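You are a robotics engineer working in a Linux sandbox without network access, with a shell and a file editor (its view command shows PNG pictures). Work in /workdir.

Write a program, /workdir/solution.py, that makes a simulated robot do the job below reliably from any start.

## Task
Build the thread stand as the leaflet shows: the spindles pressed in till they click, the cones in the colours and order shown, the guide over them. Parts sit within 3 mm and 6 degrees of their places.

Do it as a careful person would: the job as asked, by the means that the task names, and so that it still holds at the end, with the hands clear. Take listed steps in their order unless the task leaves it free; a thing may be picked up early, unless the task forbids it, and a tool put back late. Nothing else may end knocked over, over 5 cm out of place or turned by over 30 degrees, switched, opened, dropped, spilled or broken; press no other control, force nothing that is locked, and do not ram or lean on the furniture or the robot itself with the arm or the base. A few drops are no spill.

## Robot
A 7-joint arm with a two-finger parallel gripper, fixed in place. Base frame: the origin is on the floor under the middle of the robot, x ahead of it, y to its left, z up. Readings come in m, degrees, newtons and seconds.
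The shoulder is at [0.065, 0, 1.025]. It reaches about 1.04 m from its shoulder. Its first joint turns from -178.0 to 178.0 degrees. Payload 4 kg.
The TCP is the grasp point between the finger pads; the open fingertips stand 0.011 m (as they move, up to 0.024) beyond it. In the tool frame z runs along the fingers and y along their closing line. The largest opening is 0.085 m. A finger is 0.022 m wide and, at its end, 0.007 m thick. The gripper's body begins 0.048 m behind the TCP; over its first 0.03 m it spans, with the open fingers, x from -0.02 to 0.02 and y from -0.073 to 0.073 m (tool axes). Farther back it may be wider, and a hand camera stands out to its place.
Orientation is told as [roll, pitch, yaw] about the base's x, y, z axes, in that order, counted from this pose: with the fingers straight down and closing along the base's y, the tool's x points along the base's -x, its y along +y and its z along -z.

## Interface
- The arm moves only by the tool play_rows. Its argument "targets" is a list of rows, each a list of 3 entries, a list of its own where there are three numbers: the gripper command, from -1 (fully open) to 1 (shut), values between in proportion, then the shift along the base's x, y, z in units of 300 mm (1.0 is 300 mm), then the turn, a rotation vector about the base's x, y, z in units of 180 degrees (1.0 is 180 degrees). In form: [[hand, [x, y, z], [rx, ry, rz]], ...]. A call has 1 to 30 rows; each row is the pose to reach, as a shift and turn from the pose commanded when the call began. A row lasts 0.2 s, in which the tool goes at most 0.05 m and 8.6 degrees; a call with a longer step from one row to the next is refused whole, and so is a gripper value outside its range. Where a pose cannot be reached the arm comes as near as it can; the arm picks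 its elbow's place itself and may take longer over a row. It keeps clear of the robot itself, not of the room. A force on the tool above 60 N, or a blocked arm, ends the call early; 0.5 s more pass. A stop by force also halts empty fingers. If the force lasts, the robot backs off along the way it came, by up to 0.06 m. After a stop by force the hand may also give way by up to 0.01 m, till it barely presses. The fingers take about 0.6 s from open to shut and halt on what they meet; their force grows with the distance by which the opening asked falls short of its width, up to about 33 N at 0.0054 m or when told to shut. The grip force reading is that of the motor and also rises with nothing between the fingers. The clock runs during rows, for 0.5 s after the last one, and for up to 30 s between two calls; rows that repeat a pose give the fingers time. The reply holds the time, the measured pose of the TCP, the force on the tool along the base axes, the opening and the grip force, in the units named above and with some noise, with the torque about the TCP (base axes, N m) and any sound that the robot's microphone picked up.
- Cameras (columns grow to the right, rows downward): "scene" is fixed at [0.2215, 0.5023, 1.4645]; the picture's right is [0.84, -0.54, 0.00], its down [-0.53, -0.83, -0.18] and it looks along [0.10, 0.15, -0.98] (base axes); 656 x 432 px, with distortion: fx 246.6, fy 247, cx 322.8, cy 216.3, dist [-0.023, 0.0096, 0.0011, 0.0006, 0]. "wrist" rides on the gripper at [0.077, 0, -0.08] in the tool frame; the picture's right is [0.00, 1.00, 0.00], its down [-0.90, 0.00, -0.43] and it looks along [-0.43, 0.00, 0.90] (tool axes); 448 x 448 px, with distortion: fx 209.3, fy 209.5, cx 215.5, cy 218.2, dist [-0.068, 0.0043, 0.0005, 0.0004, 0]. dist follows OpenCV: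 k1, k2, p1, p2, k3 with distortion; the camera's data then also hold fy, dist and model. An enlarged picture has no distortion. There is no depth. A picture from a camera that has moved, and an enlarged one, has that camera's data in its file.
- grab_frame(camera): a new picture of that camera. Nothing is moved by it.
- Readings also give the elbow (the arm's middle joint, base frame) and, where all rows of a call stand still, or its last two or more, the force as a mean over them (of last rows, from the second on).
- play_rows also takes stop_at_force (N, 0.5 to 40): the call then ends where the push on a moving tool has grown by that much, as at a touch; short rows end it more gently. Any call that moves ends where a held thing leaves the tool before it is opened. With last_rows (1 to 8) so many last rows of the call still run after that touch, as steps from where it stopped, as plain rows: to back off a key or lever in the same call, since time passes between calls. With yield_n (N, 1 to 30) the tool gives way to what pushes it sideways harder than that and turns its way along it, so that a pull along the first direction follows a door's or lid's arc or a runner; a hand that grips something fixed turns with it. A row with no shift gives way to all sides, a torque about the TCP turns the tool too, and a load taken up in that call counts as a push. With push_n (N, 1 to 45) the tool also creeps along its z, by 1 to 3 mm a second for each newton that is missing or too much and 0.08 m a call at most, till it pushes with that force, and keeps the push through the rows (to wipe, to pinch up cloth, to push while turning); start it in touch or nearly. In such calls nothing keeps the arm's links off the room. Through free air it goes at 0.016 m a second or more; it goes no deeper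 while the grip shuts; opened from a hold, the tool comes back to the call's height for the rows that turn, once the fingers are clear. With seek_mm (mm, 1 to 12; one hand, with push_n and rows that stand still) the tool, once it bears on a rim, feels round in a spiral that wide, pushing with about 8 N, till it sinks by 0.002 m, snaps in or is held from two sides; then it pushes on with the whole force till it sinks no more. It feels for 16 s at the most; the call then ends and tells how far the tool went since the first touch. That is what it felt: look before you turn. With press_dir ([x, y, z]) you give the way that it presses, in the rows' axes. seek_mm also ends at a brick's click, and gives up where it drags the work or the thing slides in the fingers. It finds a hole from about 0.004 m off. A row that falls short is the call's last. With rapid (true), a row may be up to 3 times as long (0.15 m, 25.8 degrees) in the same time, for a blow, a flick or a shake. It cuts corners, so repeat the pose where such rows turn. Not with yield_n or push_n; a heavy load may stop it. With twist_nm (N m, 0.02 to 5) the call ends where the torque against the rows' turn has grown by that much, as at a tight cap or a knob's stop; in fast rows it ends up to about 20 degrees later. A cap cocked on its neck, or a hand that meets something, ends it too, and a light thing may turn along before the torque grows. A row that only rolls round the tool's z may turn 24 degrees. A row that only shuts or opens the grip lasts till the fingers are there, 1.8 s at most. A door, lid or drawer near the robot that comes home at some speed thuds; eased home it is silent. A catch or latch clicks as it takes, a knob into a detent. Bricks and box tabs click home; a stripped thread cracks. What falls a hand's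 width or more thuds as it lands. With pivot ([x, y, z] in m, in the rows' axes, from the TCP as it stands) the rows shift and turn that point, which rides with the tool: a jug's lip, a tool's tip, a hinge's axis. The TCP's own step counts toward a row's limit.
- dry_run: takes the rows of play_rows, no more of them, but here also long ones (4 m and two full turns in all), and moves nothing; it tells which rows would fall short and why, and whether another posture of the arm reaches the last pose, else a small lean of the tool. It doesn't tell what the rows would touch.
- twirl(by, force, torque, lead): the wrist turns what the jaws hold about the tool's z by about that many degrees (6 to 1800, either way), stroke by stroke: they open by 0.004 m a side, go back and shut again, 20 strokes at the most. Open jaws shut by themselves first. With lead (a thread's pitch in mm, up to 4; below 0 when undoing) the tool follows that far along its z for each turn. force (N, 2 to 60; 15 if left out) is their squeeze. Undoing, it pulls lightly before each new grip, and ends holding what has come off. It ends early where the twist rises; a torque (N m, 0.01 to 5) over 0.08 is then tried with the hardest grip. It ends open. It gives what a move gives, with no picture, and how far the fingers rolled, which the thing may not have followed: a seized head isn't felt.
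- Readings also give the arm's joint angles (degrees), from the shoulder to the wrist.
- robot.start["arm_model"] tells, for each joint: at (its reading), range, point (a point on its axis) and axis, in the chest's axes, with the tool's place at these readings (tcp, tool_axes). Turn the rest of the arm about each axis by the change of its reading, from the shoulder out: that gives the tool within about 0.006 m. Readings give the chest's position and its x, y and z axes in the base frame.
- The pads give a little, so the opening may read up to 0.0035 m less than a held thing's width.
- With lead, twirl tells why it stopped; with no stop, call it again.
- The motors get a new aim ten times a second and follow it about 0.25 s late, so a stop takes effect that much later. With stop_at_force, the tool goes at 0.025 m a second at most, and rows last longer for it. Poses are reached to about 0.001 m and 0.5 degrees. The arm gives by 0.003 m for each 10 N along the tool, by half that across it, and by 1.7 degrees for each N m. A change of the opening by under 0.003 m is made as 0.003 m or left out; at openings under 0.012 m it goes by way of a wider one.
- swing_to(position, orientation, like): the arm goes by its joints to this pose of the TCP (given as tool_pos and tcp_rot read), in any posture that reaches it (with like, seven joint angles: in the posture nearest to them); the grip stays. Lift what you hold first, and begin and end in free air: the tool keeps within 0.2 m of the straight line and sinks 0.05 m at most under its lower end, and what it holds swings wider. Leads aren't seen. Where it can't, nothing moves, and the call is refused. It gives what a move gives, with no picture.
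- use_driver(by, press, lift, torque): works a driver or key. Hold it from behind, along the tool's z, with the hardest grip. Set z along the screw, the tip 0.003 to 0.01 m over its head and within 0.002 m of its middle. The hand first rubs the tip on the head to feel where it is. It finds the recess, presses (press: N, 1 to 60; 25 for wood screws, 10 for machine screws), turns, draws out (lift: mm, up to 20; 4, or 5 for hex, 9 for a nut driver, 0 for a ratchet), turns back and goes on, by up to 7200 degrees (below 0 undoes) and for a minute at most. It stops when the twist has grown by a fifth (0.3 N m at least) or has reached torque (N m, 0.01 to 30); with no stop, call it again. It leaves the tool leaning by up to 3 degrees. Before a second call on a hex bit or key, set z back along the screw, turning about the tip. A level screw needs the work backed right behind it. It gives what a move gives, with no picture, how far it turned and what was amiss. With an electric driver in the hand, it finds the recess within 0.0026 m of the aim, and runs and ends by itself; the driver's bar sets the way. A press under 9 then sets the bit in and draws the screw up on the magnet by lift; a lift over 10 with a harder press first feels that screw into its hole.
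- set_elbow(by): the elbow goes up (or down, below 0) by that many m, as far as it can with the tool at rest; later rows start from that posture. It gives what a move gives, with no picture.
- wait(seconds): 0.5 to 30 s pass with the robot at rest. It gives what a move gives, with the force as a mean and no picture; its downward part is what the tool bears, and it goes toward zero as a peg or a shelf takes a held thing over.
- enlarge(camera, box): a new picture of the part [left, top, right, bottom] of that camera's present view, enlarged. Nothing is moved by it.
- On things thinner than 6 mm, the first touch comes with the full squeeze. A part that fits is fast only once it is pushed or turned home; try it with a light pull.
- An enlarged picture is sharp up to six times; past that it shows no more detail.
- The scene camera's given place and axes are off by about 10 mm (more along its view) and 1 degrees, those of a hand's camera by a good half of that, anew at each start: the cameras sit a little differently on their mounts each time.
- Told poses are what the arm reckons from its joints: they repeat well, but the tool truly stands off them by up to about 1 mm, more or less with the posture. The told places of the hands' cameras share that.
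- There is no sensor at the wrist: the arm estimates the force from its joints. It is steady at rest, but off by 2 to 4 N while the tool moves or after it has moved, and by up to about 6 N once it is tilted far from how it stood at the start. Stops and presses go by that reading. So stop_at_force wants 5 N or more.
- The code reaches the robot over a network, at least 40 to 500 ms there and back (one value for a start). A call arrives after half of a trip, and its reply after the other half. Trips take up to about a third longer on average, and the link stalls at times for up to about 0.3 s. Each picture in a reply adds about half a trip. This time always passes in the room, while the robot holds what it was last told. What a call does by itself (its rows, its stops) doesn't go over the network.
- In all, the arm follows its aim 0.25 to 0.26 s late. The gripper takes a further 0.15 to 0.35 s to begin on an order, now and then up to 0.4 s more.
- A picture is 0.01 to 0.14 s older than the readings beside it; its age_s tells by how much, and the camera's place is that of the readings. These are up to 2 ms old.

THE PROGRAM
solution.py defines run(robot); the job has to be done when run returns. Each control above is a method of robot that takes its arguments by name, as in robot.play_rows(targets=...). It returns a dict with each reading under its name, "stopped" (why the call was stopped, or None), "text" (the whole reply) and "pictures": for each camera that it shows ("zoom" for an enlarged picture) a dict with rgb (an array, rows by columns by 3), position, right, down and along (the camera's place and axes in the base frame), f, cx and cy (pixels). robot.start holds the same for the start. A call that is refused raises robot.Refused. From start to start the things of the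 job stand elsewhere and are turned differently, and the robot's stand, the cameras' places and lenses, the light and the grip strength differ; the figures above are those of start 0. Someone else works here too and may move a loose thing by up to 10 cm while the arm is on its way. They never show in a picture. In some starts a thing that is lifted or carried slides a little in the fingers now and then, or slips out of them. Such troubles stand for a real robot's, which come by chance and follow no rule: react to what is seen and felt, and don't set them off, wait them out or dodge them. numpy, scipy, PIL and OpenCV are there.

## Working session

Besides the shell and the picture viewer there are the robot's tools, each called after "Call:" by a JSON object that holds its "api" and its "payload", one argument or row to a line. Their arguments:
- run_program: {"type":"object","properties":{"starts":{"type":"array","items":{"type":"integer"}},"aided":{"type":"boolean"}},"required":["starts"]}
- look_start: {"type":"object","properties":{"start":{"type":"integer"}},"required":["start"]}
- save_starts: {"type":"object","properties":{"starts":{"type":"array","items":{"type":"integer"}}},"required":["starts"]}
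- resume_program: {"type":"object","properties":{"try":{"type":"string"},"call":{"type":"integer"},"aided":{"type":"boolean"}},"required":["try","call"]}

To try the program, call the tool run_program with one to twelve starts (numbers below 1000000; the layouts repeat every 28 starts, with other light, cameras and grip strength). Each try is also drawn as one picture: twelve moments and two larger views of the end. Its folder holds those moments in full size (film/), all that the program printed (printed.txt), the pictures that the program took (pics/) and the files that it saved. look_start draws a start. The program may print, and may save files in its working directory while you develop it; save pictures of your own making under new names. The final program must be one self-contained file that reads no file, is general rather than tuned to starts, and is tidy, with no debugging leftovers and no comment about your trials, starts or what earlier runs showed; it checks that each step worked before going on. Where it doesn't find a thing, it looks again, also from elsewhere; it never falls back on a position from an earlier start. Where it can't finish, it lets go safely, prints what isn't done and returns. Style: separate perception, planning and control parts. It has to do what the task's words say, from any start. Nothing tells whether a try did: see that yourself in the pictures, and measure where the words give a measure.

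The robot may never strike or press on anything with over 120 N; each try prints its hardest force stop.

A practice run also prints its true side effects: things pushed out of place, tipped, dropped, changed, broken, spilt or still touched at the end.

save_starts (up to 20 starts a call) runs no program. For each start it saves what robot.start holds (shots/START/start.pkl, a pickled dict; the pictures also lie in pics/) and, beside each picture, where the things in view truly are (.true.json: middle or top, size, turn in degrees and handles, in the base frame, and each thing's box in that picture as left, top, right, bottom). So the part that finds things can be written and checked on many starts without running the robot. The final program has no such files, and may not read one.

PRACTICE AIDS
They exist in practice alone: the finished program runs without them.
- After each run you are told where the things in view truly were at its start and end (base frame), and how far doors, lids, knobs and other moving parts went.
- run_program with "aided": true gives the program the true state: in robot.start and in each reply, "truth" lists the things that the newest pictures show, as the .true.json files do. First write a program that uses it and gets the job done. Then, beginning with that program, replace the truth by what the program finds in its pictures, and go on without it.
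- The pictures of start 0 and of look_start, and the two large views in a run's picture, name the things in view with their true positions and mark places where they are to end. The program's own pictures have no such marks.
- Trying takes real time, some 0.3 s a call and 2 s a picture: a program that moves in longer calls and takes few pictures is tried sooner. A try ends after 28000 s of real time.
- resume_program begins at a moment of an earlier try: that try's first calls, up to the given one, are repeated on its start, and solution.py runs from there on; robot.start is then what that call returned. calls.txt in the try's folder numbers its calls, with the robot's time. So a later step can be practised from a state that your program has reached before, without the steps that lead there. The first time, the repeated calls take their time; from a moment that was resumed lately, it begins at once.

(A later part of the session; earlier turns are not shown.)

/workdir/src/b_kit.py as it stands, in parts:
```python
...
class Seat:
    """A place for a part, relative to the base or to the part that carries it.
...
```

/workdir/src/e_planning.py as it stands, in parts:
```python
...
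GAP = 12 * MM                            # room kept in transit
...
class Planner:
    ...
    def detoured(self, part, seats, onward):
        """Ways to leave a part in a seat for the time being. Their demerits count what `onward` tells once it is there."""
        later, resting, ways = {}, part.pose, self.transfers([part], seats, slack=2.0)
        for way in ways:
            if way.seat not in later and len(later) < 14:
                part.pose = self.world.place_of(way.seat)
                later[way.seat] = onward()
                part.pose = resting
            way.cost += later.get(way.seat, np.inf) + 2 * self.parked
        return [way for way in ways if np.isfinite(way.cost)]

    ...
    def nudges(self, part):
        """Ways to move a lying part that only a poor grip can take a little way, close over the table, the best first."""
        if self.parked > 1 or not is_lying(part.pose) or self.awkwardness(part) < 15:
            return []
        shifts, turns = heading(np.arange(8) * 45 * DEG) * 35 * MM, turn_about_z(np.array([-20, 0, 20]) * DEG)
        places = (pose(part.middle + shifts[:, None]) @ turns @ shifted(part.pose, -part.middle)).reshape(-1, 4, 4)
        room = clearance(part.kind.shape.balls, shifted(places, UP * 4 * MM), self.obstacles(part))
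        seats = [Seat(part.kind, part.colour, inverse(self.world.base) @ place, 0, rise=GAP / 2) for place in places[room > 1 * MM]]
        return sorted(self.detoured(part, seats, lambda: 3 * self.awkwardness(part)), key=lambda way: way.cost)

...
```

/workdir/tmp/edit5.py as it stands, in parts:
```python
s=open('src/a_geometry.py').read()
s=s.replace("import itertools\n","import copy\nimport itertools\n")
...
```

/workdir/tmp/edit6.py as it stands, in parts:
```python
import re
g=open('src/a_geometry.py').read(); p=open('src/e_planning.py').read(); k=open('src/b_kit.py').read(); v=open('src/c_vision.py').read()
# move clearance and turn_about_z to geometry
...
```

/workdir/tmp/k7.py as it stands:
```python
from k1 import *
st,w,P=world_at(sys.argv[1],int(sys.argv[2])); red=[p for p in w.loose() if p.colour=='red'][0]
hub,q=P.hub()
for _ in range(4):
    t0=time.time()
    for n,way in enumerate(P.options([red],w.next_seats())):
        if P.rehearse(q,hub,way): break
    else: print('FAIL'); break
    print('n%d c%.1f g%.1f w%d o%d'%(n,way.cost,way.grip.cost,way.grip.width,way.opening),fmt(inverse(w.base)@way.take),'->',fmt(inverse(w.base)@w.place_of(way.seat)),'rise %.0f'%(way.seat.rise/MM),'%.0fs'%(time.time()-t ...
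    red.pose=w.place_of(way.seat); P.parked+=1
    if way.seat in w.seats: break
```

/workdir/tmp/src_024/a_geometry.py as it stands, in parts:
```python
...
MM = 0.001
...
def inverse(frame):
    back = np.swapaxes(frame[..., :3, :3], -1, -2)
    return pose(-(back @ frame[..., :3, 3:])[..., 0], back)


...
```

```bash
cd /workdir && cat src/g_job.py
```

```text
from f_control import *  # LINK

# ======================================================================================================
# The job
# ======================================================================================================

# Viewpoints in the table's frame: the point looked at and the camera's place (mm), and the hand's roll (degrees).
BASE_LOOK = ((0, -30, 0), (0, -70, 440), 0)
LEAFLET_LOOKS = [((30, 110, 90), (30, -190, 420), 0), ((60, 110, 50), (120, -150, 330), 0)]
SIDE_LOOKS = [((-250, -40, 20), (-290, -70, 360), 60), ((0, -70, 0), (150, -200, 240), 0),
              ((170, -50, 0), (260, -90, 300), -70)]
CORNER_LOOKS = [((280, -140, 0), (240, -150, 330), 0), ((290, 130, 0), (300, 20, 330), 0),
                ((-280, 130, 20), (-270, -10, 340), 0), ((-280, -140, 20), (-250, -170, 330), 0)]
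STAND_LOOKS = [((0, -15, 120), (-110, -260, 380), 0), ((0, -15, 120), (150, -250, 380), 0)]


class Job:
    """Runs the steps of the leaflet, and starts a step afresh after each setback."""
    MOST_IDLE = 30          # steps in a row that bring no further part into its place
    MOST_SEARCHES = 5       # searches in a row for a part that is due
    MOST_MISSES = 3         # setbacks with a part in the hand before it is parked, and then before it is put back
    CENTRED = 1.8           # how far off its spindle a cone may seem to stand when it is let go, mm
    STILL_CENTRED = 3.0     # the same when the whole stand is seen from afar

    def __init__(self, robot):
        self.arm = Arm(robot)
        self.hand, self.eyes = Hand(self.arm), Eyes(robot, self.arm)
        self.world = self.planner = None
        self.first_views = []     # those of the survey
        self.held = None          # the load while a part is in the hand
        self.gripped = None       # that part's pose in the tool's frame when it was gripped, or after a slide
        self.taken_at = None      # the tool's pose over the place that it came from
        self.bound_for = None     # the seat that it is meant for
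        self.misses = 0           # the setbacks since it was taken
        self.searches = 0         # the searches since a part was last taken
        self.lost_at = None       # where a missing part was last known
        self.goal = None          # the tool pose at which a part is being taken or left
        self.inspected = False    # whether the stand has been looked over since it last changed

    # Getting about

    @property
    def load(self):
        return self.held or Load(max(self.arm.width, self.arm.opening))

    def try_going(self, tool):
        way = self.planner.route(self.arm.joints, self.arm.aim, tool, self.load)
        if way:
            self.planner.failed.append(tool)    # until it is reached
            self.arm.move(way[0])
            self.planner.failed.pop()
        return bool(way)

    def go(self, tool):
        if not self.try_going(tool):
            raise Setback("there is no free way for the arm")

    def rise(self, height):
        """Goes straight up as far toward a height as the arm can."""
        arm = self.arm
        for share in (1, 0.6, 0.3):
            higher = shifted(arm.aim, UP * share * max(height - arm.aim[2, 3], 10 * MM))
            if arm.kinematics.follow(arm.joints, arm.kinematics.sweep([arm.aim, higher])) is not None:
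                arm.move([higher])
                return

    def repose(self):
        """Brings the empty hand high over the table and the arm into its best posture."""
        arm, (hub, joints) = self.arm, self.planner.hub()
        cramped, arm.held_up = arm.held_up or arm.kinematics.freedom(arm.joints).min() < 1, False
        if not (cramped and self.planner.is_aloft(arm.aim)) and not self.try_going(hub):
            self.rise(hub[2, 3])
            if not self.planner.is_aloft(arm.aim):
                raise Setback("the arm can't get clear of the work")
        if np.abs(arm.joints - joints).max() > 4 * DEG:
            arm.swing(hub, joints)

    def go_to_any(self, tools):
        """Goes to one of the first tool poses that it can reach, if need be from its best posture, and returns it."""
        for tool in tools[:6]:
            if self.try_going(tool):
                return tool
        self.repose()
        return next((tool for tool in tools[:30] if self.try_going(tool)), None)

    def looks(self, stations, subject=None):
        """Views from those of the viewpoints that the arm can get to; enlarged to hold the subject's points, if any."""
        views, self.arm.opening = [], FULL_WIDTH
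        for aim, eye, roll in stations:
            aim, eye = apply(self.world.table, np.array([aim, eye]) * MM)
            if self.go_to_any(self.planner.viewpoints(aim, eye, roll * DEG, self.eyes.mount)) is not None:
                views.append(self.eyes.look() if subject is None else self.eyes.look_closely(subject))
        return views

    # Finding things

    def first_sight_of_base(self):
        """The base's rough pose; the arm is turned aside if it doesn't show."""
        start = self.arm.joints
        for aside in (0, -25, -50, 15):
            if aside:
                joints = start + np.eye(7)[0] * aside * DEG
                self.arm.swing(shifted(self.arm.kinematics.forward(joints)[0], UP * 100 * MM), joints)
            for look in (self.eyes.look_from_above, self.eyes.look):
                base = find_base(look())
                if base is not None:
                    return base
        raise Setback("the base is nowhere to be seen")

    def read_leaflet(self, views):
        """Finds the leaflet and returns the order of the cones in it; the views that it takes join the given ones."""
        world = self.world
        for station in LEAFLET_LOOKS:
            views += self.looks([station])
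            world.leaflet = find_leaflet(views, world.base)
            if world.leaflet is not None:
                close = self.eyes.look_closely(on_leaflet(world.leaflet, rectangle((-30, 130), (10, 110), 0)))
                order = read_cone_order(close, world.leaflet)
                if order:
                    return order
        raise Setback("the leaflet can't be read")

    def survey(self):
        """Finds the base, reads the leaflet, corrects the hand camera's mount and finds the parts."""
        base = self.first_sight_of_base()
        world = self.world = World(base, base)
        self.planner = Planner(self.arm.kinematics, world)
        self.repose()
        views = self.looks([BASE_LOOK])
        if not track_base(views, world, (15, 15, 15, 1, 1, 2)):
            raise Setback("the hand's camera doesn't see the base")
        world.table = world.base
        order = self.read_leaflet(views)
        views += self.looks(SIDE_LOOKS)
        base = calibrate(views, world.base)
        world.table = world.base = pose(base[:3, 3], axes_from(UP, base[:3, 0]))
        leaflet = find_leaflet(views, world.base)
        world.leaflet = world.leaflet if leaflet is None else leaflet
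        self.eyes.camera.white = paper_white(views, world.leaflet)
        Search(views, world).find_missing()
        if world.missing():
            Search(views + self.looks(CORNER_LOOKS), world).find_missing()
        world.seats, self.first_views = stand_seats(order), views[::-1]

    def forget(self, part):
        self.lost_at = part.middle
        self.world.parts.remove(part)
        self.world.unseat(part)

    def looks_again(self):
        """Views from where those of the survey were taken, each with its forerunner."""
        views, self.arm.opening = [], FULL_WIDTH
        for earlier in self.first_views:
            if self.go_to_any([earlier.tool]) is not None:
                views.append(self.eyes.look())
                views[-1].earlier = earlier
        return views

    def search_rounds(self):
        """Views for a search: round where a part was lost, as in the survey, and of the table's corners."""
        if self.lost_at is not None and (SPINDLES, "steel") not in self.world.missing():
            spot = apply(inverse(self.world.table), self.lost_at) / MM * (1, 1, 0)
            yield self.looks([(spot, spot + (x, -70, 330), roll) for x, roll in ((-90, 30), (90, -30))])
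        yield self.looks_again()
        yield self.looks(CORNER_LOOKS)

    def search(self):
        """Looks for missing parts, from ever more places."""
        world, views = self.world, []
        self.searches += 1
        for more in self.search_rounds():
            for view in more:
                for part in vanished(view, world):
                    self.forget(part)
            views += more
            Search(views, world).find_missing()
            if not world.missing():
                break
        self.lost_at = None

    # Moving a part

    def plan(self, parts, seats):
        """The best transfer that the arm can carry out, from its present posture or from its best one."""
        hub, best_joints = self.planner.hub()
        for way in self.planner.options(parts, seats):
            if self.planner.rehearse(self.arm.joints, self.arm.aim, way):
                return way
            if self.planner.rehearse(best_joints, hub, way):
                self.repose()
                if self.planner.rehearse(self.arm.joints, self.arm.aim, way):
                    return way
        self.forget(parts[0])
        raise Setback(f"there is no way to take the {seats[0].kind.name}")

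    def approach(self, way):
        """Goes to a part, makes sure that it and its neighbours are there, and returns the tool pose to take it."""
        part, expected = way.part, way.part.pose
        self.go(raised(way.take, -HOVER))
        views = self.eyes.look_at(part.kind, part.pose)
        gone = [] if relocate(views, self.world, part) else [part]
        gone += [other for other in vanished(views[0], self.world) if other is not part]
        for other in gone:
            self.forget(other)
        tool = part.pose @ inverse(expected) @ way.take
        if gone or np.linalg.norm((tool - way.take)[:3, 3]) > 7 * MM:
            self.goal = None
            raise Setback("a part isn't where it was")
        return tool

    def take(self, way):
        """Picks a part up, and sees how it lies in the hand before it leaves its place."""
        arm, part, load = self.arm, way.part, way.load
        arm.opening = opening = min(way.grip.width + way.opening, FULL_WIDTH)
        self.goal = way.take
        tool = self.approach(way)
        self.hand.grip(tool, way.grip.width)
        self.held, self.taken_at, self.bound_for, self.misses = load, shifted(tool, UP * way.lift), way.seat, 0
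        expected = shifted(arm.pose @ load.held, -UP * self.hand.height_over(tool))
        views = self.eyes.look_at(part.kind, expected)
        load.held = self.gripped = locate_gripped(views, part.kind.shape, expected, self.world.bodies(part))
        part.pose = views[-1].tool @ load.held
        self.world.unseat(part)
        self.searches = 0
        self.hand.lift(way.lift, opening)

    def places_for(self, part):
        """Sets of seats for the held part, the most wanted first; the last is where it came from."""
        if self.misses < self.MOST_MISSES:
            due = [seat for seat in self.world.next_seats() if seat.takes(part)]
            if self.bound_for in due or self.bound_for not in self.world.seats:
                yield [self.bound_for]
            yield due
        yield self.planner.parkings(part)
        yield [self.planner.parking(part, part.pose)]

    def choose_seat(self):
        """Where to leave the held part, and the tool's pose there."""
        for seats in self.places_for(self.held.part):
            found = self.planner.delivery(self.arm.joints, self.arm.aim, self.held, seats)
            if found:
                return found
        raise Setback("there is no place to leave the part")

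    def measure_load(self, views):
        """Sees how the part lies in the hand, and returns how far that is from what was thought."""
        load, shape = self.held, self.held.part.kind.shape
        held = locate_in_hand(views, shape, self.gripped)
        if held is None:
            raise Setback("the part doesn't show in the hand")
        for view in views:
            view.covers.append((shape, view.tool @ held))
        if shape.travel(self.gripped, held) > 3 * MM:
            self.gripped = held
        slide, load.held = shape.travel(load.held, held), held
        return slide

    def carry(self):
        """Brings the held part over its seat, and looks at it and at the base there."""
        load = self.held
        for _ in range(3):
            self.bound_for, self.goal = self.choose_seat()
            self.go(shifted(self.goal, UP * (self.bound_for.entry + self.bound_for.rise)))
            views = self.eyes.look_at(load.part.kind, self.arm.pose @ load.held)
            if self.measure_load(views) < 15 * MM:
                track_base(views[:1], self.world, (3, 3, 2, 0.1, 0.1, 1), load.part)
                return
        raise Setback("the part keeps sliding in the fingers")

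    def sight(self, seat):
        """Measures the held part and the seat's mouth together, from two places."""
        world, load, shape = self.world, self.held, seat.kind.shape
        leave = self.planner.aligned(self.arm.aim, load, seat)
        end = shape.corners[np.linalg.norm(shape.corners, axis=1) < 115 * MM]
        mouth = world.mouth_of(seat) + heading(np.arange(4) * np.pi / 2) * 14 * MM
        views = []
        for tool in self.planner.sights(load, leave, seat, self.eyes.from_pose):
            self.go(tool)
            points = np.vstack([apply(self.arm.pose @ load.held, end), mouth])
            views.append(self.eyes.look_closely(points, seat.kind.detail * MM))
        views.append(self.eyes.look())
        self.measure_load(views)
        if not locate_mouth(views, world, seat, load.part) and not self.misses:
            raise Setback(f"the seat of the {seat.name} doesn't show clearly")
        if seat.kind is GUIDES:
            self.judge(seat.carrier, seat.carrier.part.pose, self.CENTRED)

    def judge(self, seat, frame, slack):
        """Makes sure that a seat's part, seen at a pose, sits right; if it doesn't, it counts as loose."""
        if not sits_right(self.world, seat, frame, slack + 0.4 * seat.amiss):
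            seat.part.pose, seat.amiss = frame, seat.amiss + 1
            self.world.unseat(seat.part)
            raise Setback(f"the {seat.name} doesn't sit right")

    def check(self, seat, views, slack):
        """Makes sure that the views show a seat's part in its place; if they don't show it, it counts as missing."""
        frame, borne = locate_seated(views, self.world, seat.part)
        if borne < 0.5:
            self.forget(seat.part)
            raise Setback(f"the {seat.name} isn't in its seat")
        self.judge(seat, frame, slack)
        if seat.kind is MASTS:
            seat.part.pose = frame

    def release(self, place):
        """Lets go of the held part, which then stands at a pose, and returns views of it."""
        load, self.held, self.goal = self.held, None, None
        load.part.pose = place
        self.hand.let_go(load.width + OPEN_TO_LEAVE)
        return self.eyes.look_at(load.part.kind, place)

    def bring_over(self, seat):
        """Lines the held part up just over a seat, and returns the tool pose at which it will be home."""
        leave = self.planner.aligned(self.arm.aim, self.held, seat)
        self.go(shifted(leave, UP * (seat.entry + OVER)))
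        return leave

    def fit(self, seat):
        load = self.held
        self.sight(seat)
        if not self.hand.insert(self.bring_over(seat), seat, load.held[:3, 3], tries=1 + 6 * self.misses):
            if seat.kind is GUIDES:
                self.forget(seat.carrier.part)
            raise Setback(f"the {seat.name} met nothing at its seat")
        seat.part, seat.pressed, self.inspected = load.part, self.arm.clicked, False
        views = self.release(self.world.place_of(seat))
        if not seat.pressed:
            self.check(seat, views, self.CENTRED)
        self.planner.failed, self.planner.parked = [], 0

    def park(self, seat):
        load = self.held
        self.hand.lower(self.bring_over(seat), seat.entry, np.zeros(3))
        self.planner.parked += 1
        if not relocate(self.release(self.arm.pose @ load.held), self.world, load.part):
            self.forget(load.part)
            raise Setback(f"the {seat.name} isn't where it was left")

    def put_back(self):
        """Sets the held part down by feel where it was taken, or else on whatever is under it."""
        arm, load = self.arm, self.held
        if self.misses == 2 * self.MOST_MISSES:
            self.try_going(self.taken_at)
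        arm.feel(arm.aim, -UP, creep(self.hand.height_over(self.world.table)), Hand.TOUCH)
        self.release(arm.pose @ load.held)
        self.forget(load.part)

    def deliver(self):
        """Puts the held part into its seat, or down on a free place, and checks that it is there."""
        if self.misses >= 2 * self.MOST_MISSES:
            self.put_back()
        else:
            self.carry()
            (self.fit if self.bound_for in self.world.seats else self.park)(self.bound_for)

    def press_home(self, seat):
        """Presses a part that stands in its seat, but hasn't clicked, with the fingertips."""
        self.arm.opening, tools = 0, self.planner.pressings(seat.part)
        above = self.go_to_any(shifted(tools, UP * 2 * GAP))
        seat.pressed = above is not None and self.hand.press(shifted(above, -UP * 2 * GAP))
        if not seat.pressed:
            self.forget(seat.part)
            raise Setback(f"the {seat.name} can't be pressed home")

    # The whole

    def take_stock(self, setback):
        """After a setback: gives things time to come to rest, and notes whether the part has left the hand."""
        print(f"Setback: {setback}")
        if self.arm.held_up:
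            self.lost_at = self.arm.pose[:3, 3]
        if self.goal is not None:
            self.planner.failed.append(self.goal)
            self.goal = None
        if self.held is None:
            return
        self.misses += 1
        self.arm.wait(1)
        if not self.arm.holds:
            if self.arm.held_width is not None:
                self.held.part.pose = self.arm.pose @ self.held.held
                self.forget(self.held.part)
            self.held = self.arm.held_width = None

    def inspect(self):
        """Looks the stand over, and empties the seats whose parts don't sit right."""
        world = self.world
        shown = [seat for seat in world.seats if seat.part is not None and seat.kind in (CONES, GUIDES)]
        bodies = [(BASE, world.base)] + [(seat.kind.shape, seat.part.pose) for seat in shown]
        views = self.looks(STAND_LOOKS, np.vstack([apply(frame, shape.corners) for shape, frame in bodies]))
        if not track_base(views, world, (3, 3, 2, 0.1, 0.1, 1)):
            raise Setback("the stand doesn't show")
        for seat in shown:
            self.check(seat, views, self.STILL_CENTRED)
        self.inspected = True

    def advance(self):
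        """Does the next thing that is due. Returns whether there is more that can be done."""
        world = self.world
        if world is None or not world.seats:
            self.survey()
        elif self.held is not None:
            self.deliver()
        elif self.arm.held_up:
            self.repose()
        elif self.lost_at is not None:
            self.search()
        elif unpressed := [seat for seat in world.seats if seat.part is not None and not seat.done]:
            self.press_home(unpressed[0])
        elif not self.inspected and all(seat.kind is MASTS for seat in world.next_seats()):
            self.inspect()
        elif seats := world.next_seats():
            parts = [part for part in world.loose() if any(seat.takes(part) for seat in seats)]
            if parts:
                self.take(self.plan(parts, seats))
            elif self.searches < self.MOST_SEARCHES:
                self.search()
            else:
                return False
        else:
            return False
        return True

    def build(self):
        """Goes on until the stand is built, or until it no longer makes any progress."""
        idle = best = 0
        while idle < self.MOST_IDLE:
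            try:
                if not self.advance():
                    return
            except Setback as setback:
                self.take_stock(setback)
            placed = sum(seat.done for seat in self.world.seats) if self.world else 0
            idle, best = (0, placed) if placed > best else (idle + 1, best)

    def withdraw(self):
        """Empties the hand and takes it clear of the work."""
        self.misses = max(self.misses, self.MOST_MISSES)
        for _ in range(3 * self.MOST_MISSES):
            try:
                if self.held is not None:
                    self.deliver()
                if self.planner is not None:
                    self.repose()
                return
            except Setback as setback:
                self.take_stock(setback)
        print("The hand may not be clear of the work.")

    def report(self):
        if self.world is None or not self.world.seats:
            return "Nothing is built, as the kit and its leaflet couldn't be made out."
        undone = [seat.name for seat in self.world.seats if not seat.done]
        return f"Not in place: {', '.join(undone)}." if undone else "The thread stand is built."


def run(robot):
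    job = Job(robot)
    try:
        job.build()
    finally:
        job.withdraw()
        print(job.report())
```

```bash
cd /workdir && cat src/f_control.py; cat build.py; cat harness.py
```

```text
from e_planning import *  # LINK

# ======================================================================================================
# Control
# ======================================================================================================

READ_AXES = np.diag([-1.0, 1.0, -1.0])   # the tool's axes where its orientation reads 0, 0, 0
FULL_WIDTH = 85                          # the fingers' largest opening, mm
OVER = 6 * MM                            # how far over a seat's mouth the felt way down begins
# Where to try a mouth, one place after the other: at its middle, then on two rings round it.
HOPS = np.vstack([np.zeros(3), heading(np.arange(6) * 60 * DEG) * 1.8 * MM,
                  heading((np.arange(6) + 0.5) * 60 * DEG) * 3.2 * MM])


class Setback(Exception):
    """A step didn't work out, and can be tried again after a new look."""


class Arm:
    """Moves the tool and the fingers, and keeps the latest readings.

    aim, opening: the commanded pose and the commanded opening (mm); pose, width: the measured ones.
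    offset: the steady shift and turn, in base axes, from the pose that is read to the one that the camera tells.
    """

    def __init__(self, robot):
        self.robot, self.kinematics = robot, Kinematics(robot.start)
        self.clicked, self.held_up, self.held_width, self.offset = False, False, None, np.zeros((2, 3))
        self.note(robot.start)
        self.aim, self.opening = self.pose, FULL_WIDTH

    def note(self, reply):
        axes = Rotation.from_euler("xyz", reply["tcp_rot"], degrees=True).as_matrix() @ READ_AXES
        self.reading, self.joints = pose(reply["tool_pos"], axes), np.radians(reply["joint angles"])
        self.width, self.force = reply["width"] / MM, np.array(reply["wrist_force"])
        self.stopped = reply["stopped"] or ("out of reach" if "out of reach" in reply.get("text", "") else None)
        self.clicked |= "snap" in str(reply.get("heard"))

    def call(self, control, **arguments):
        try:
            self.note(control(**arguments))
        except self.robot.Refused as refusal:
            raise Setback(f"the robot refused a move ({refusal})") from refusal

    @property
    def pose(self):
        return pose(self.reading[:3, 3] + self.offset[0], turn(self.offset[1]) @ self.reading[:3, :3])

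    @property
    def holds(self):
        return self.held_width is not None and self.width > 0.35 * self.held_width

    def off(self, tool):
        return np.linalg.norm((self.pose - tool)[:3, 3])

    def play(self, tools, **options):
        """Runs through tool poses that are a row apart. Returns whether it got to the last one without a stop."""
        fingers = float(1 - 2 * self.opening / FULL_WIDTH)
        for first in range(0, len(tools), 30):
            batch = tools[first:first + 30]
            shifts, turns = (batch[:, :3, 3] - self.aim[:3, 3]) / 0.3, turn_between(self.aim, batch) / np.pi
            rows = [[fingers, shift.tolist(), turn_.tolist()] for shift, turn_ in zip(shifts, turns)]
            self.call(self.robot.play_rows, targets=rows, **options)
            self.aim = self.pose if self.stopped else batch[-1]
            if self.held_width is not None and not self.holds:
                raise Setback("the part slipped out of the fingers")
            if self.stopped:
                return False
        return True

    def move(self, stops, pace=1.0, fingers_first=False):
        """Goes through the stops in free air and comes to rest."""
        stops = [self.aim] + [b for a, b in itertools.pairwise([self.aim, *stops]) if np.abs(a - b).max() > 1e-5]
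        tools = self.kinematics.sweep(stops, eased=True, pace=pace) if len(stops) > 1 else np.array(stops)
        if not self.play(np.array([self.aim] * fingers_first + [*tools, tools[-1]])) or self.off(tools[-1]) > 7 * MM:
            self.held_up, reason = True, self.stopped or "it touched something"
            self.back_off([stops[0], *tools])
            raise Setback(f"the arm was held up ({reason})")
        gap = (self.pose - self.aim)[:3, 3]
        self.aim = shifted(self.aim, gap if np.linalg.norm(gap) > 2.5 * MM else 0.25 * gap)

    def back_off(self, tools):
        """Goes back a little along the tool poses that it has just failed to run through."""
        gaps = np.array([self.off(tool) for tool in tools])
        passed = [tool for tool, gap in zip(tools[:gaps.argmin()], gaps) if gap > 20 * MM]
        if self.play(self.kinematics.sweep([self.aim, passed[-1] if passed else tools[0]], eased=True, pace=0.5)):
            self.aim = self.pose

    def feel(self, start, way, depths, force):
        """Goes to a nearby pose and from there through the depths along a direction, till it meets the force."""
        tools = [*self.kinematics.sweep([self.aim, start]), *shifted(start, np.multiply.outer(depths, way))]
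        free = self.play(np.array(tools), stop_at_force=force)
        if not free:
            self.aim = shifted(start, way * ((self.pose - start)[:3, 3] @ way))
        return free

    def shift(self, by):
        """A short straight step, in touch or not."""
        self.play(np.array([shifted(self.aim, by)] * 2))

    def ease_off(self):
        """Stops pushing on what the tool touches."""
        if self.off(self.aim) > 2.5 * MM:
            self.move([self.pose], pace=0.3)

    def shut(self):
        self.opening = 0
        self.play(np.array([self.aim] * 2))

    def wait(self, seconds):
        self.call(self.robot.wait, seconds=seconds)

    def swing(self, tool, joints):
        """Goes by the joints to a pose and a posture."""
        angles = Rotation.from_matrix(tool[:3, :3] @ READ_AXES).as_euler("xyz", degrees=True)
        self.call(self.robot.swing_to, position=tool[:3, 3].tolist(), orientation=angles.tolist(),
                  like=np.degrees(joints).tolist())
        self.aim = tool if self.off(tool) < 2.5 * MM else self.pose


def creep(length, slowly=0.0):
    """Depths for a felt move over a length, in short steps over its first stretch."""
    rest = np.linspace(slowly, length, int((length - slowly) / (20 * MM)) + 2)[1:]
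    return np.r_[np.arange(2 * MM, slowly, 2 * MM), rest]


class Hand:
    """The moves that are made in touch with things."""
    TOUCH = 7           # force that counts as a touch, N
    PUSH = 16           # push that a gripped part bears without sliding in the fingers, N
    FIRM = 50           # hardest push with the fingertips, N

    def __init__(self, arm):
        self.arm = arm

    def height_over(self, tool):
        return self.arm.pose[2, 3] - tool[2, 3]

    def grip(self, tool, width):
        """From where it hovers, goes to a tool pose and closes the fingers on a part of this width (mm)."""
        arm, hover, opening = self.arm, raised(tool, -HOVER), self.arm.opening
        arm.feel(hover, tool[:3, 2], creep(HOVER), self.TOUCH)
        if arm.off(tool) > 3 * MM:
            arm.move([hover], pace=0.5)
            raise Setback("the hand met something on its way to the part")
        arm.shut()
        if not max(width - 9, 0.35 * width) < arm.width < width + 5:
            self.let_go(opening)
            raise Setback("the fingers didn't close on the part")
        arm.held_width = width

    def lift(self, height, opening):
        """Lifts the gripped part; if it is caught, puts it back and opens to a width (mm)."""
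        arm, start = self.arm, self.arm.aim
        if not arm.feel(start, UP, creep(height), 2 * self.TOUCH):
            arm.move([start], pace=0.3)
            self.let_go(opening)
            raise Setback("the part is caught on something")

    def let_go(self, opening):
        """Opens to a width (mm) and backs away along the fingers."""
        arm = self.arm
        arm.ease_off()
        arm.opening, arm.held_width = min(opening, FULL_WIDTH), None
        arm.move([raised(arm.aim, -HOVER)], pace=0.6, fingers_first=True)

    def lower(self, tool, entry, foot):
        """Lowers the held part along the upright line through a tool pose. Returns whether it came to bear.

        foot: the part's lower end in the tool's frame, which is kept on its line though the tool leans a little.
        """
        arm = self.arm
        lean = (arm.aim - arm.pose)[:3, :3] @ foot
        start = pose(tool[:3, 3] + lean + UP * (entry + OVER), arm.aim[:3, :3])
        return not arm.feel(start, -UP, creep(OVER + entry + 16 * MM, slowly=2 * OVER), self.TOUCH)

    def insert(self, tool, seat, foot, tries):
        """From over its mouth, brings the held part into a seat, where the tool has this pose.

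        Returns False, with the part lifted again, if there was nothing to bear it.
        """
        arm, arm.clicked = self.arm, False
        for hop in HOPS[:tries]:
            bears = self.lower(shifted(tool, hop), seat.entry, foot) or seat.kind.clicks
            if not arm.clicked and (seat.kind.clicks or self.height_over(tool) > 3 * MM):
                arm.feel(arm.aim, -UP, creep(self.height_over(tool) + 26 * MM, slowly=16 * MM), self.PUSH)
            if arm.clicked or self.height_over(tool) < seat.entry - 5 * MM:
                break
            arm.move([shifted(arm.aim, UP * (min(seat.entry, 15 * MM) + OVER))], pace=0.5)
        else:
            raise Setback(f"the {seat.name} didn't find its way in")
        home = arm.clicked or (bears and self.height_over(tool) < 4 * MM)
        drawn = not home and arm.feel(arm.aim, UP, creep(seat.entry + 2 * GAP - self.height_over(tool)), self.PUSH)
        if drawn and bears:
            raise Setback(f"the {seat.name} didn't go home")
        return not drawn

    def press(self, tool):
        """From over a tool pose, pushes straight down with the shut fingertips, till it clicks or at the hardest.

        Returns whether what it pressed on is now as low as the pose says.
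        """
        arm, arm.clicked, unloaded = self.arm, False, self.arm.force
        above = arm.aim
        arm.feel(above, -UP, creep(self.height_over(tool) + 12 * MM), self.TOUCH)
        start = arm.pose
        for _ in range(16):
            missing = self.FIRM - (arm.force - unloaded)[2]
            if arm.clicked or missing < 1 or self.height_over(tool) < -7 * MM:
                break
            arm.shift((start - arm.pose)[:3, 3] * (1, 1, 0) - UP * np.clip(0.6 * missing, 1.5, 5) * MM)
        arm.ease_off()
        home = arm.clicked or abs(self.height_over(tool)) < 2.5 * MM
        arm.move([above], pace=0.5)
        return home


class Eyes:
    """Takes pictures with the hand's camera and the fixed one."""

    def __init__(self, robot, arm):
        self.robot, self.arm, self.camera = robot, arm, Camera()
        self.pairs = []     # for each picture so far, the tool's pose as read and the camera's as told
        self.latest = self.view(robot.start["pictures"]["wrist"])

    @property
    def mount(self):
        """The hand camera's pose in the tool's frame."""
        return inverse(self.latest.tool) @ self.latest.pose

    def hand(self):
        return hand_shape(int(round(self.arm.width)))

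    def from_pose(self, tool):
        """A stand-in for the view from a tool pose, to tell what it would show."""
        return self.latest.carried(tool, self.hand())

    def view(self, picture):
        view = View(picture, self.camera)
        self.pairs.append((self.arm.reading, view.told))
        told_mount, self.arm.offset = reconcile(*np.swapaxes(self.pairs, 0, 1))
        view.tool = view.told @ inverse(told_mount)
        view.covers = [(self.hand(), view.tool)]
        return view

    def look(self):
        self.latest = self.view(self.robot.grab_frame(camera="wrist")["pictures"]["wrist"])
        return self.latest

    def look_closely(self, points, detail=0.0):
        """An enlarged picture that holds the points, with pixels no finer than `detail` (m) there."""
        view = self.from_pose(self.arm.pose)
        pixels = np.clip(view.project(points), 0, view.size)
        finest = detail / view.pixel_size(points.mean(0)) * view.size.min()
        side = int(np.clip(max(np.ptp(pixels, axis=0).max() + 24, finest), view.size.min() / 5.5, view.size.min()))
        corner = np.clip((pixels.min(0) + pixels.max(0) - side) / 2, 0, view.size - side).astype(int)
        reply = self.robot.enlarge(camera="wrist", box=[*corner.tolist(), *(corner + side).tolist()])
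        return self.view(reply["pictures"]["zoom"])

    def look_at(self, kind, frame):
        """A whole picture, and an enlarged one of a part at this pose."""
        return [self.look(), self.look_closely(apply(frame, kind.shape.corners), kind.detail * MM)]

    def look_from_above(self):
        return View(self.robot.grab_frame(camera="scene")["pictures"]["scene"], Camera())
import sys,glob,re
parts=[open(f).read() for f in sorted(glob.glob('/workdir/src/[a-z]_*.py'))]
text='\n\n'.join(re.sub(r'^from \w+ import \*  # LINK\n\n*','',p,flags=re.M) for p in parts)
for extra in sys.argv[1:]: text+='\n\n'+open(extra).read()
open('/workdir/solution.py','w').write(text); compile(text,'solution.py','exec'); print(len(text.splitlines()),'lines')
import pickle as _pk, time as _tm, traceback as _tb
NOTES=[]; _R=[None]
def _note(text):
    r=_R[0]; NOTES.append('%4d %s'%(len(r.log) if r else -1,text))
def _f(T):
    s=step_of(T); return '[%s]'%' '.join('%.1f'%x for x in np.r_[s[:3]/MM,s[3:]/DEG])
_SH={id(k.shape):k.name for k in (SPINDLES,HOLDERS,CONES,MASTS,GUIDES)}; _SH.update({id(BASE):'base',id(LEAFLET):'leaflet'})
_locate=locate
def locate(views,shape,guess,covers=(),starts=()):
    import sys
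    frame,borne=_locate(views,shape,guess,covers,starts); who=sys._getframe(1).f_code.co_name; who=sys._getframe(2).f_code.co_name if who=='locate_loose' else who
    if who not in('at_rest','find_base','calibrate','<listcomp>') and not (who=='vanished' and borne>.5):
        _note('  %s %s %.2f d%s'%(who,_SH.get(id(shape)),borne,_f(inverse(guess.about)@frame@inverse(guess.frame)@guess.about)))
    return frame,borne
def _wrap(cls,name,show):
    old=getattr(cls,name)
    def new(self,*a,**k):
        try: out=old(self,*a,**k)
        except Setback as e: _note('%s SETBACK %s'%(name,e)); raise
        _note('%s %s'%(name,show(self,out,*a,**k))); return out
    setattr(cls,name,new)
_b=lambda job,T:_f(inverse(job.world.base)@T)
_wrap(Job,'plan',lambda s,w,*a:'%s %s c%.1f o%d take%s leave%s %s'%(w.part.colour,w.part.kind.name,w.cost,w.opening,_b(s,w.take),_b(s,w.leave),'' if w.seat in s.world.seats else 'PARK'))
_parts=lambda s,*a:' '.join('%s%s%s'%(p.colour[:3],p.kind.name[0],_b(s,p.pose)) for p in s.world.loose())+' missing %s'%[(k.name,c) for k,c in s.world.missing()]
_wrap(Job,'survey',lambda s,o:'base %s mount %s order %s '%(_f(s.world.base),_f(s.eyes.camera.mount),[x.colour for x in s.world.seats[8:12]])+_parts(s))
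_wrap(Job,'search',_parts); _wrap(Job,'repose',lambda s,o:np.degrees(s.arm.joints).round())
_wrap(Job,'take',lambda s,o,w:'width %.1f'%s.arm.width); _wrap(Job,'deliver',lambda s,o:'done'); _wrap(Job,'inspect',lambda s,o:'ok')
_st=lambda s,T:'off %s F %s %s'%(_f(pose((s.arm.pose-T)[:3,3],s.arm.pose[:3,:3]@T[:3,:3].T)),s.arm.force.round(1),'CLICK' if s.arm.clicked else '')
_wrap(Hand,'lower',lambda s,o,T,*a:_st(s,T)+' '+str(s.arm.stopped)[:20]); _wrap(Hand,'insert',lambda s,o,T,*a,**k:_st(s,T)); _wrap(Hand,'press',lambda s,o,T:str(o))
_sr=sits_right
def sits_right(world,seat,frame,slack):
    ok=_sr(world,seat,frame,slack); _note('  sits %s %s %s'%(seat.name,_f(inverse(world.place_of(seat))@frame),ok)); return ok
_wrap(Job,'measure_load',lambda s,o,v:'%.1f w%.1f'%(o/MM,s.arm.width))
class Logged:
    def __init__(s,robot):
        s._r=robot; s.start=robot.start; s.Refused=robot.Refused; s.log=[]; s.t0=_tm.time(); s.f=open('log.pkl','wb'); _pk.dump(dict(s.start),s.f)
    def __getattr__(s,name):
        def call(**kw):
            o=getattr(s._r,name)(**kw); _pk.dump((name,kw,o,_tm.time()-s.t0),s.f); s.log.append(o.get('time_s',0))
            if len(s.log)%10==0: s.save()
            if o.get('heard'): _note('  heard %s F %s'%(o['heard'],o.get('wrist_force')))
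            if o.get('stopped') and ('stop_at_force' not in kw or 'the force on' not in o['stopped']): _note('  stopped %s'%o['stopped'])
            return o
        return call
    def save(s):
        s.f.flush(); open('notes.txt','w').write('\n'.join(NOTES)+'\n')
_run=run
def run(robot):
    r=_R[0]=Logged(robot); NOTES.clear()
    try: _run(r)
    except Exception: print(_tb.format_exc())
    finally:
        r.save(); print('calls',len(r.log),'real %.0f'%(_tm.time()-r.t0),'cpu %.0f'%_tm.process_time(),'MB',__import__('resource').getrusage(0).ru_maxrss//1024)
```

```bash
cd /workdir && python3 - <<'E'
p='src/e_planning.py'; s=open(p).read()
def sub(a,b):
    global s
    assert s.count(a)==1,a; s=s.replace(a,b)
sub('"""Ways to leave a part in a seat for the time being. Their demerits count what `onward` tells once it is there."""',
    '"""Ways to leave a part in a seat for the time being, each with the demerit that `onward` tells from there."""')
sub('"""Ways to move a lying part that only a poor grip can take a little way, close over the table, the best first."""',
    '"""Short, low moves for a lying part that only a poor grip can take where it is; the best first."""')
sub('''        seats = [Seat(part.kind, part.colour, inverse(self.world.base) @ place, 0, rise=GAP / 2) for place in places[room > 1 * MM]]
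''','''        seats = [Seat(part.kind, part.colour, place, 0, rise=GAP / 2)
                 for place in inverse(self.world.base) @ places[room > 1 * MM]]
''')
open(p,'w').write(s)
E
awk 'length>120 {print FILENAME": "FNR": "length}' src/*.py; cat src/b_kit.py; cat tmp/t24.py
```

```text
from a_geometry import *  # LINK

# ------------------------------------------------------------------------------------------------------
# The kit, its board and the hand (figures in millimetres)
# ------------------------------------------------------------------------------------------------------

# The base's frame: origin under its middle, x along the row of holes, y toward the socket.
HOLES = [(x, -15) for x in (-111, -37, 37, 111)]
SOCKET_Y = 38.4
BASE_TOP = 18
BASE_PLATE = Box((-155, 155), (-55, 55), (0, BASE_TOP))
BASE = Shape([BASE_PLATE, Box((-11.3, 11.3), (SOCKET_Y - 11.3, SOCKET_Y + 11.3), (BASE_TOP, 46))],
             rings=[(x, y, BASE_TOP, 4.5) for x, y in HOLES],
             loops=[rectangle((-155, 155), (-55, 55), BASE_TOP), square(11.3, 45, SOCKET_Y), square(7.3, 46, SOCKET_Y)])

# The job board and what is fixed on it, in the frame of the base that it carries.
BOARD = Box((-340, 340), (-218, 62), (-10, 0))
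RACK = Box((173, 327), (15, 39), (0, 22))
RACK_HOLES = [(185.2 + 43 * k, 27, 0) for k in range(4)]
RESTS = ([Box((x - 6, x + 6), (-108, -76), (0, 8)) for x in (-80, 80)] + [Box((-5, 5), (-147, -137), (0, 26))]
         + [Box((x - 7, x + 7), (-204, -187), (0, 26)) for x in (-75, 75)])
FITTINGS = Shape([RACK, *RESTS])
JOB_BOARD = Shape([BOARD, RACK, *RESTS])
TABLE = Box((-390, 390), (-235, 282), (-40, -10))
TABLE_AND_BEYOND = Shape([Box((-520, 520), (-330, 420), (-60, -10))])
HEADROOM = Shape([Box((-450, 450), (-240, 330), (-10, 290))])

# The leaflet's frame: origin in the middle of its lower edge, y toward its back.
LEAFLET_FACE = pose(axes=turn(EX * 60 * DEG))
LEAFLET = Shape([Box((-210, 210), (0, 299), (-5, 0), LEAFLET_FACE), Box((-210, 210), (0, 193), (-6, 0)),
                 Box((-150, 150), (95, 170), (0, 160))],
                loops=[apply(LEAFLET_FACE, rectangle((-210, 210), (0, 299), 0))])
PICTURED_CONES = [(22, 63, 0), (39, 58, 0), (56, 53, 0), (74, 47, 0)]   # on its face, in the finished stand's picture

SPINDLE = Shape(lathe([(0, 3), (1, 4), (109, 4), (110, 3)]), outlined=lathe([(1, 4), (109, 4)]),
                rings=[(0, 0, 110, 3), (0, 0, 109, 4), (0, 0, 1, 4), (0, 0, 0, 3)])
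HOLDER = Shape(lathe([(0, 29.9), (4, 29.9), (4, 16.4), (25, 16.4), (40, 12)]),
               outlined=lathe([(4, 16.4), (25, 16.4), (40, 12)]),
               rings=[(0, 0, 0, 29.9), (0, 0, 4, 29.9), (0, 0, 40, 12), (0, 0, 40, 4.35), (0, 0, 0, 4.35)])
CONE = Shape(lathe([(0, 20), (6, 20), (6, 24), (10.5, 27.8), (98, 17.3), (102, 13.6), (102, 12.3), (110, 11.6)]),
             outlined=lathe([(10.5, 27.8), (98, 17.3)]),
             rings=[(0, 0, z, r) for z, r in ((110, 11.6), (110, 8.65), (102, 12.4), (10.5, 27.8), (0, 20), (0, 17))])
MAST = Shape([Box((-6, 6), (-6, 6), (2, 238)), Box((-5, 5), (-5, 5), (0, 240))],
             outlined=[Box((-6, 6), (-6, 6), (2, 238))], loops=[square(5, 0), square(5, 240)])
GUIDE_PIECES = [Box((-10.3, 10.3), (-10.3, 10.3), (0, 28)), Box((-6, 6), (-46, -10), (20, 28)),
                Box((-125, 125), (-61.3, -45.3), (20, 28))]
GUIDE = Shape(GUIDE_PIECES, outlined=GUIDE_PIECES, rings=[(x, -53.3, 28.4, r) for x, _ in HOLES for r in (5.6, 2.8)])


def fingertip(width):
    """How far the fingertips stand beyond the TCP at this opening (both in mm)."""
    return np.sqrt(57.5 ** 2 - (width / 2 - 5.7) ** 2) - 33


@lru_cache(maxsize=None)
def hand_shape(width):
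    """The gripper, its camera and the wrist in the tool's frame, at an opening in whole millimetres."""
    def link(start, end, half_width, thickness):
        start, end = np.r_[0, start], np.r_[0, end]
        frame = pose(start * MM, axes_from(end - start, EX))
        ends = (-thickness / 2, np.linalg.norm(end - start) + thickness / 2)
        return Box((-half_width, half_width), (-thickness / 2, thickness / 2), ends, frame)

    tip = fingertip(width)
    knuckle = np.array([width / 2 + 7.5, tip - 44.5])
    swing = 33.3 * DEG - np.arcsin((knuckle[0] - 13.2) / 57.5)
    crank = np.array([30.6, -83.5]) + 31.7 * np.array([np.cos(swing), np.sin(swing)])
    heel = knuckle + (18, -6.5)
    pieces = [Box((-19, 19), (-28, 28), (-62, -48)), Box((-20, 20), (-40, 40), (-80, -60)),
              Box((64, 102), (-15, 15), (-110, -74)), Box((-59, 80), (-16, 16), (-121, -90)),
              Box((-59, -30), (-16, 16), (-108, -78)),
              Box((20, 75), (-46, 46), (-172, -138)), *lathe([(-310, 47), (-135, 47), (-135, 39), (-78, 39)])]
    for side in ((1, 1), (-1, 1)):
        pieces += [Box((-11, 11), sorted([side[0] * width / 2, side[0] * (width / 2 + 7.5)]), (tip - 37.5, tip)),
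                   link((knuckle + (1, 25)) * side, (knuckle + (2, 2)) * side, 12, 12),
                   link((knuckle + (5, 11)) * side, heel * side, 13.5, 13),
                   link(heel * side, crank * side, 13.5, 13),
                   link(np.multiply((13.2, -77.5), side), knuckle * side, 19.5, 13),
                   link(np.multiply((30.6, -83.5), side), crank * side, 12, 16)]
    return Shape(pieces)


@dataclass(eq=False)
class Kind:
    """What all parts of one sort have in common. Their z points up when they are in place."""
    name: str
    shape: Shape
    turns: int              # how many turns about z look alike (0: all of them)
    reversible: bool        # whether either end may be the lower one
    rests: tuple            # tilts about x (degrees) at which it may be found
    parks: tuple            # those at which it can be put down on a flat top
    holds: tuple            # height and width (mm) at which the fingers may take it, each with a demerit
    bites: tuple            # how far the fingertips may pass its axis when they come from the side, mm
    tilt: float             # best angle between the fingers' way and its axis, degrees
    detail: float           # finest pixel that helps to measure it, mm
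    clicks: bool = False    # whether it has to be pressed till it clicks


SPINDLES = Kind("spindle", SPINDLE, turns=0, reversible=True, rests=(90, 0, 80, 70), parks=(90,),
                holds=((98, 8, 0),), bites=(20, 2.6), tilt=18, detail=0.12, clicks=True)
HOLDERS = Kind("cone holder", HOLDER, turns=0, reversible=False, rests=(0, 14, 116, 180), parks=(0, 116),
               holds=((22, 33, 0),), bites=(20, 10), tilt=28, detail=0.25)
CONES = Kind("cone", CONE, turns=0, reversible=False, rests=(0, 97), parks=(0, 97),
             holds=((80, 41, 0), (62, 45, 0.7), (42, 50, 1.5), (22, 55, 2.5)), bites=(20, 15, 9), tilt=20, detail=0.3)
MASTS = Kind("mast", MAST, turns=4, reversible=True, rests=(90,), parks=(90,),
             holds=((140, 12, 0), (152, 12, 0.1), (164, 12, 0.4), (125, 12, 0.4)),
             bites=(10.5, 4.3), tilt=58, detail=0.2)
GUIDES = Kind("guide", GUIDE, turns=1, reversible=False, rests=(0, 21.4, 180), parks=(21.4, 180),
              holds=((18, 21, 0),), bites=(20, 9), tilt=20, detail=0.3)

CONE_COLOURS = ("red", "yellow", "green", "blue", "white")
KIT = [(MASTS, "white"), (GUIDES, "teal"), *[(HOLDERS, "black")] * 4, *((CONES, colour) for colour in CONE_COLOURS),
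       *[(SPINDLES, "steel")] * 4]


@dataclass(eq=False)
class Part:
    kind: Kind
    colour: str
    pose: np.ndarray

    @property
    def middle(self):
        return apply(self.pose, self.kind.shape.middle)


@dataclass(eq=False)
class Seat:
    """A place for a part, relative to the base or to the part that carries it.

    entry: the part's travel from meeting its counterpart, at the seat's mouth, to sitting home.
    rise: how high the part is lifted at first on its way there, and how high over the mouth it arrives.
    """
    kind: Kind
    colour: str
    offset: np.ndarray
    entry: float
    carrier: "Seat" = None
    rise: float = 45 * MM
    part: Part = None
    pressed: bool = False   # whether a part that clicks has been pressed home
    amiss: int = 0          # how often a part has been seen not to sit right in it

    @property
    def name(self):
        return f"{self.colour} {self.kind.name}"

    @property
    def done(self):
        return self.part is not None and (self.pressed or not self.kind.clicks)

    def takes(self, part):
        return (self.kind, self.colour) == (part.kind, part.colour)


def stand_seats(colours):
    """All seats in the order of the leaflet's steps; the colours are those of the cones from left to right."""
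    spindles = [Seat(SPINDLES, "steel", pose(np.array([x, y, 5]) * MM), 13 * MM) for x, y in HOLES]
    holders = [Seat(HOLDERS, "black", pose(UP * 13 * MM), 97 * MM, spindle) for spindle in spindles]
    cones = [Seat(CONES, colour, pose(UP * 17 * MM), 93 * MM, spindle) for spindle, colour in zip(spindles, colours)]
    mast = Seat(MASTS, "white", pose(np.array([0, SOCKET_Y, BASE_TOP]) * MM), 28 * MM)
    return spindles + holders + cones + [mast, Seat(GUIDES, "teal", pose(UP * 220 * MM), 20 * MM, mast)]


@dataclass
class World:
    """What is known of the things on the table. The table's frame is where the base was at first."""
    table: np.ndarray
    base: np.ndarray
    leaflet: np.ndarray = None
    parts: list = field(default_factory=list)
    seats: list = field(default_factory=list)

    def fixtures(self):
        return [(TABLE_AND_BEYOND, self.table), (JOB_BOARD, self.base), (BASE, self.base)]

    def things(self, *without):
        """The leaflet and the parts, as (shape, pose)."""
        leaflet = [] if self.leaflet is None else [(LEAFLET, self.leaflet)]
        return leaflet + [(part.kind.shape, part.pose) for part in self.parts if part not in without]

    def bodies(self, *without):
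        return self.fixtures() + self.things(*without)

    def unknown(self):
        """The room that is left for things not surveyed yet, or for a lost mast that may stand, as (shape, pose)."""
        if not self.seats:
            return [(HEADROOM, shifted(self.table, -UP * 160 * MM * (self.leaflet is not None)))]
        lost = [seat for seat in self.next_seats() if seat.kind is MASTS and (MASTS, seat.colour) in self.missing()]
        return [(MAST, self.place_of(seat)) for seat in lost]

    def loose(self):
        return [part for part in self.parts if all(seat.part is not part for seat in self.seats)]

    def next_seats(self):
        """The empty seats of the leaflet's first step that isn't done."""
        empty = [seat for seat in self.seats if seat.part is None]
        return [seat for seat in empty if seat.kind is empty[0].kind]

    def unseat(self, part):
        for seat in self.seats:
            if seat.part is part:
                seat.part, seat.pressed = None, False

    def move_base(self, frame):
        for seat in self.seats:
            if seat.part is not None:
                seat.part.pose = frame @ inverse(self.base) @ seat.part.pose
        self.base = frame

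    def wants(self, part):
        """Whether the stand has an empty seat for such a part."""
        return any(seat.part is None and seat.takes(part) for seat in self.seats)

    def place_of(self, seat):
        """A part's pose in a seat; on a carrier that leans, upright under the carrier's top."""
        if seat.carrier is None:
            return self.base @ seat.offset
        mouth = raised(seat.carrier.part.pose @ seat.offset, seat.entry)
        return pose(mouth[:3, 3] - UP * seat.entry, axes_from(UP, mouth[:3, 0]))

    def mouth_of(self, seat):
        return self.place_of(seat)[:3, 3] + UP * seat.entry

    def sunk(self, kind, frame):
        """How far a part at this pose has to rise to be free of a seat that it stands in."""
        ways_out = [self.mouth_of(seat) - frame[:3, 3] for seat in self.seats
                    if seat.kind is kind and (seat.carrier is None or seat.carrier.part is not None)]
        return max([0] + [way[2] for way in ways_out if np.hypot(*way[:2]) < 12 * MM])

    def missing(self):
        """The parts of the kit whose place is unknown, as (kind, colour)."""
        return list((Counter(KIT) - Counter((part.kind, part.colour) for part in self.parts)).elements())

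    def floor(self, points, fittings=False):
        """The height of the table, the board or the base under points; with or without what stands up from them."""
        heights = np.full(points.shape[:-1], self.table[2, 3] + TABLE.corners[-1, 2])
        local = apply(inverse(self.base), points)
        for box in (BOARD, *FITTINGS.pieces, *BASE.pieces) if fittings else (BOARD, BASE_PLATE):
            heights[(np.abs(local - box.centre) < box.half)[..., :2].all(-1)] = self.base[2, 3] + box.corners[-1, 2]
        return heights
from t22 import *
import e_planning
# why does the arm fail to follow?
old=Kinematics.follow
def follow(self,joints,tools):
    r=old(self,joints,tools)
    if r is None:
        least=np.minimum(self.freedom(joints)-.1,1)
        for tool in tools:
            step=self.toward(joints,tool); joints=joints+step; joints=joints+self.toward(joints,tool)
            if (self.freedom(joints)<least).any(): CNT[int(np.argmin(self.freedom(joints)-least))]+=1; break
            if np.abs(step).max()>28*DEG: CNT['step%d'%np.abs(step).argmax()]+=1; break
    return r
Kinematics.follow=follow

for f in [f for n in sys.argv[1:] for f in SURVEYS if f.endswith('start'+n+'/log.pkl')]:
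    CNT=Counter(); st,w,first,raws,zooms=scene_of(f)
    print(f[14:-8],' | '.join(x for x in plan_all(st,w) if not x.startswith('stes')),dict(CNT),flush=True)
```

```bash
cd /workdir && (timeout 550 ./py tmp/k7.py 024_start140 254 2>&1 | tail -12)
```

```text
n0 c43.7 g11.2 w55 o25 [-266.22  117.68   28.04 -123.16  -83.69  -20.94] -> [-268.69   79.13   15.9    12.08 -127.33 -115.79] rise 6 38s
n0 c13.0 g5.4 w45 o13 [-279.14  133.09   17.4   -91.1  -110.33  -35.35] -> [ 191.76 -136.09   29.11   74.35   74.48   65.9 ] rise 45 105s
n3 c3.0 g1.9 w41 o20 [ 276.29 -135.94   28.6   174.24    0.15  -45.06] -> [-37. -15.  22.   0.   0.   0.] rise 45 3s
```

```bash
cd /workdir && python3 build.py harness.py
```

```text
2419 lines
```

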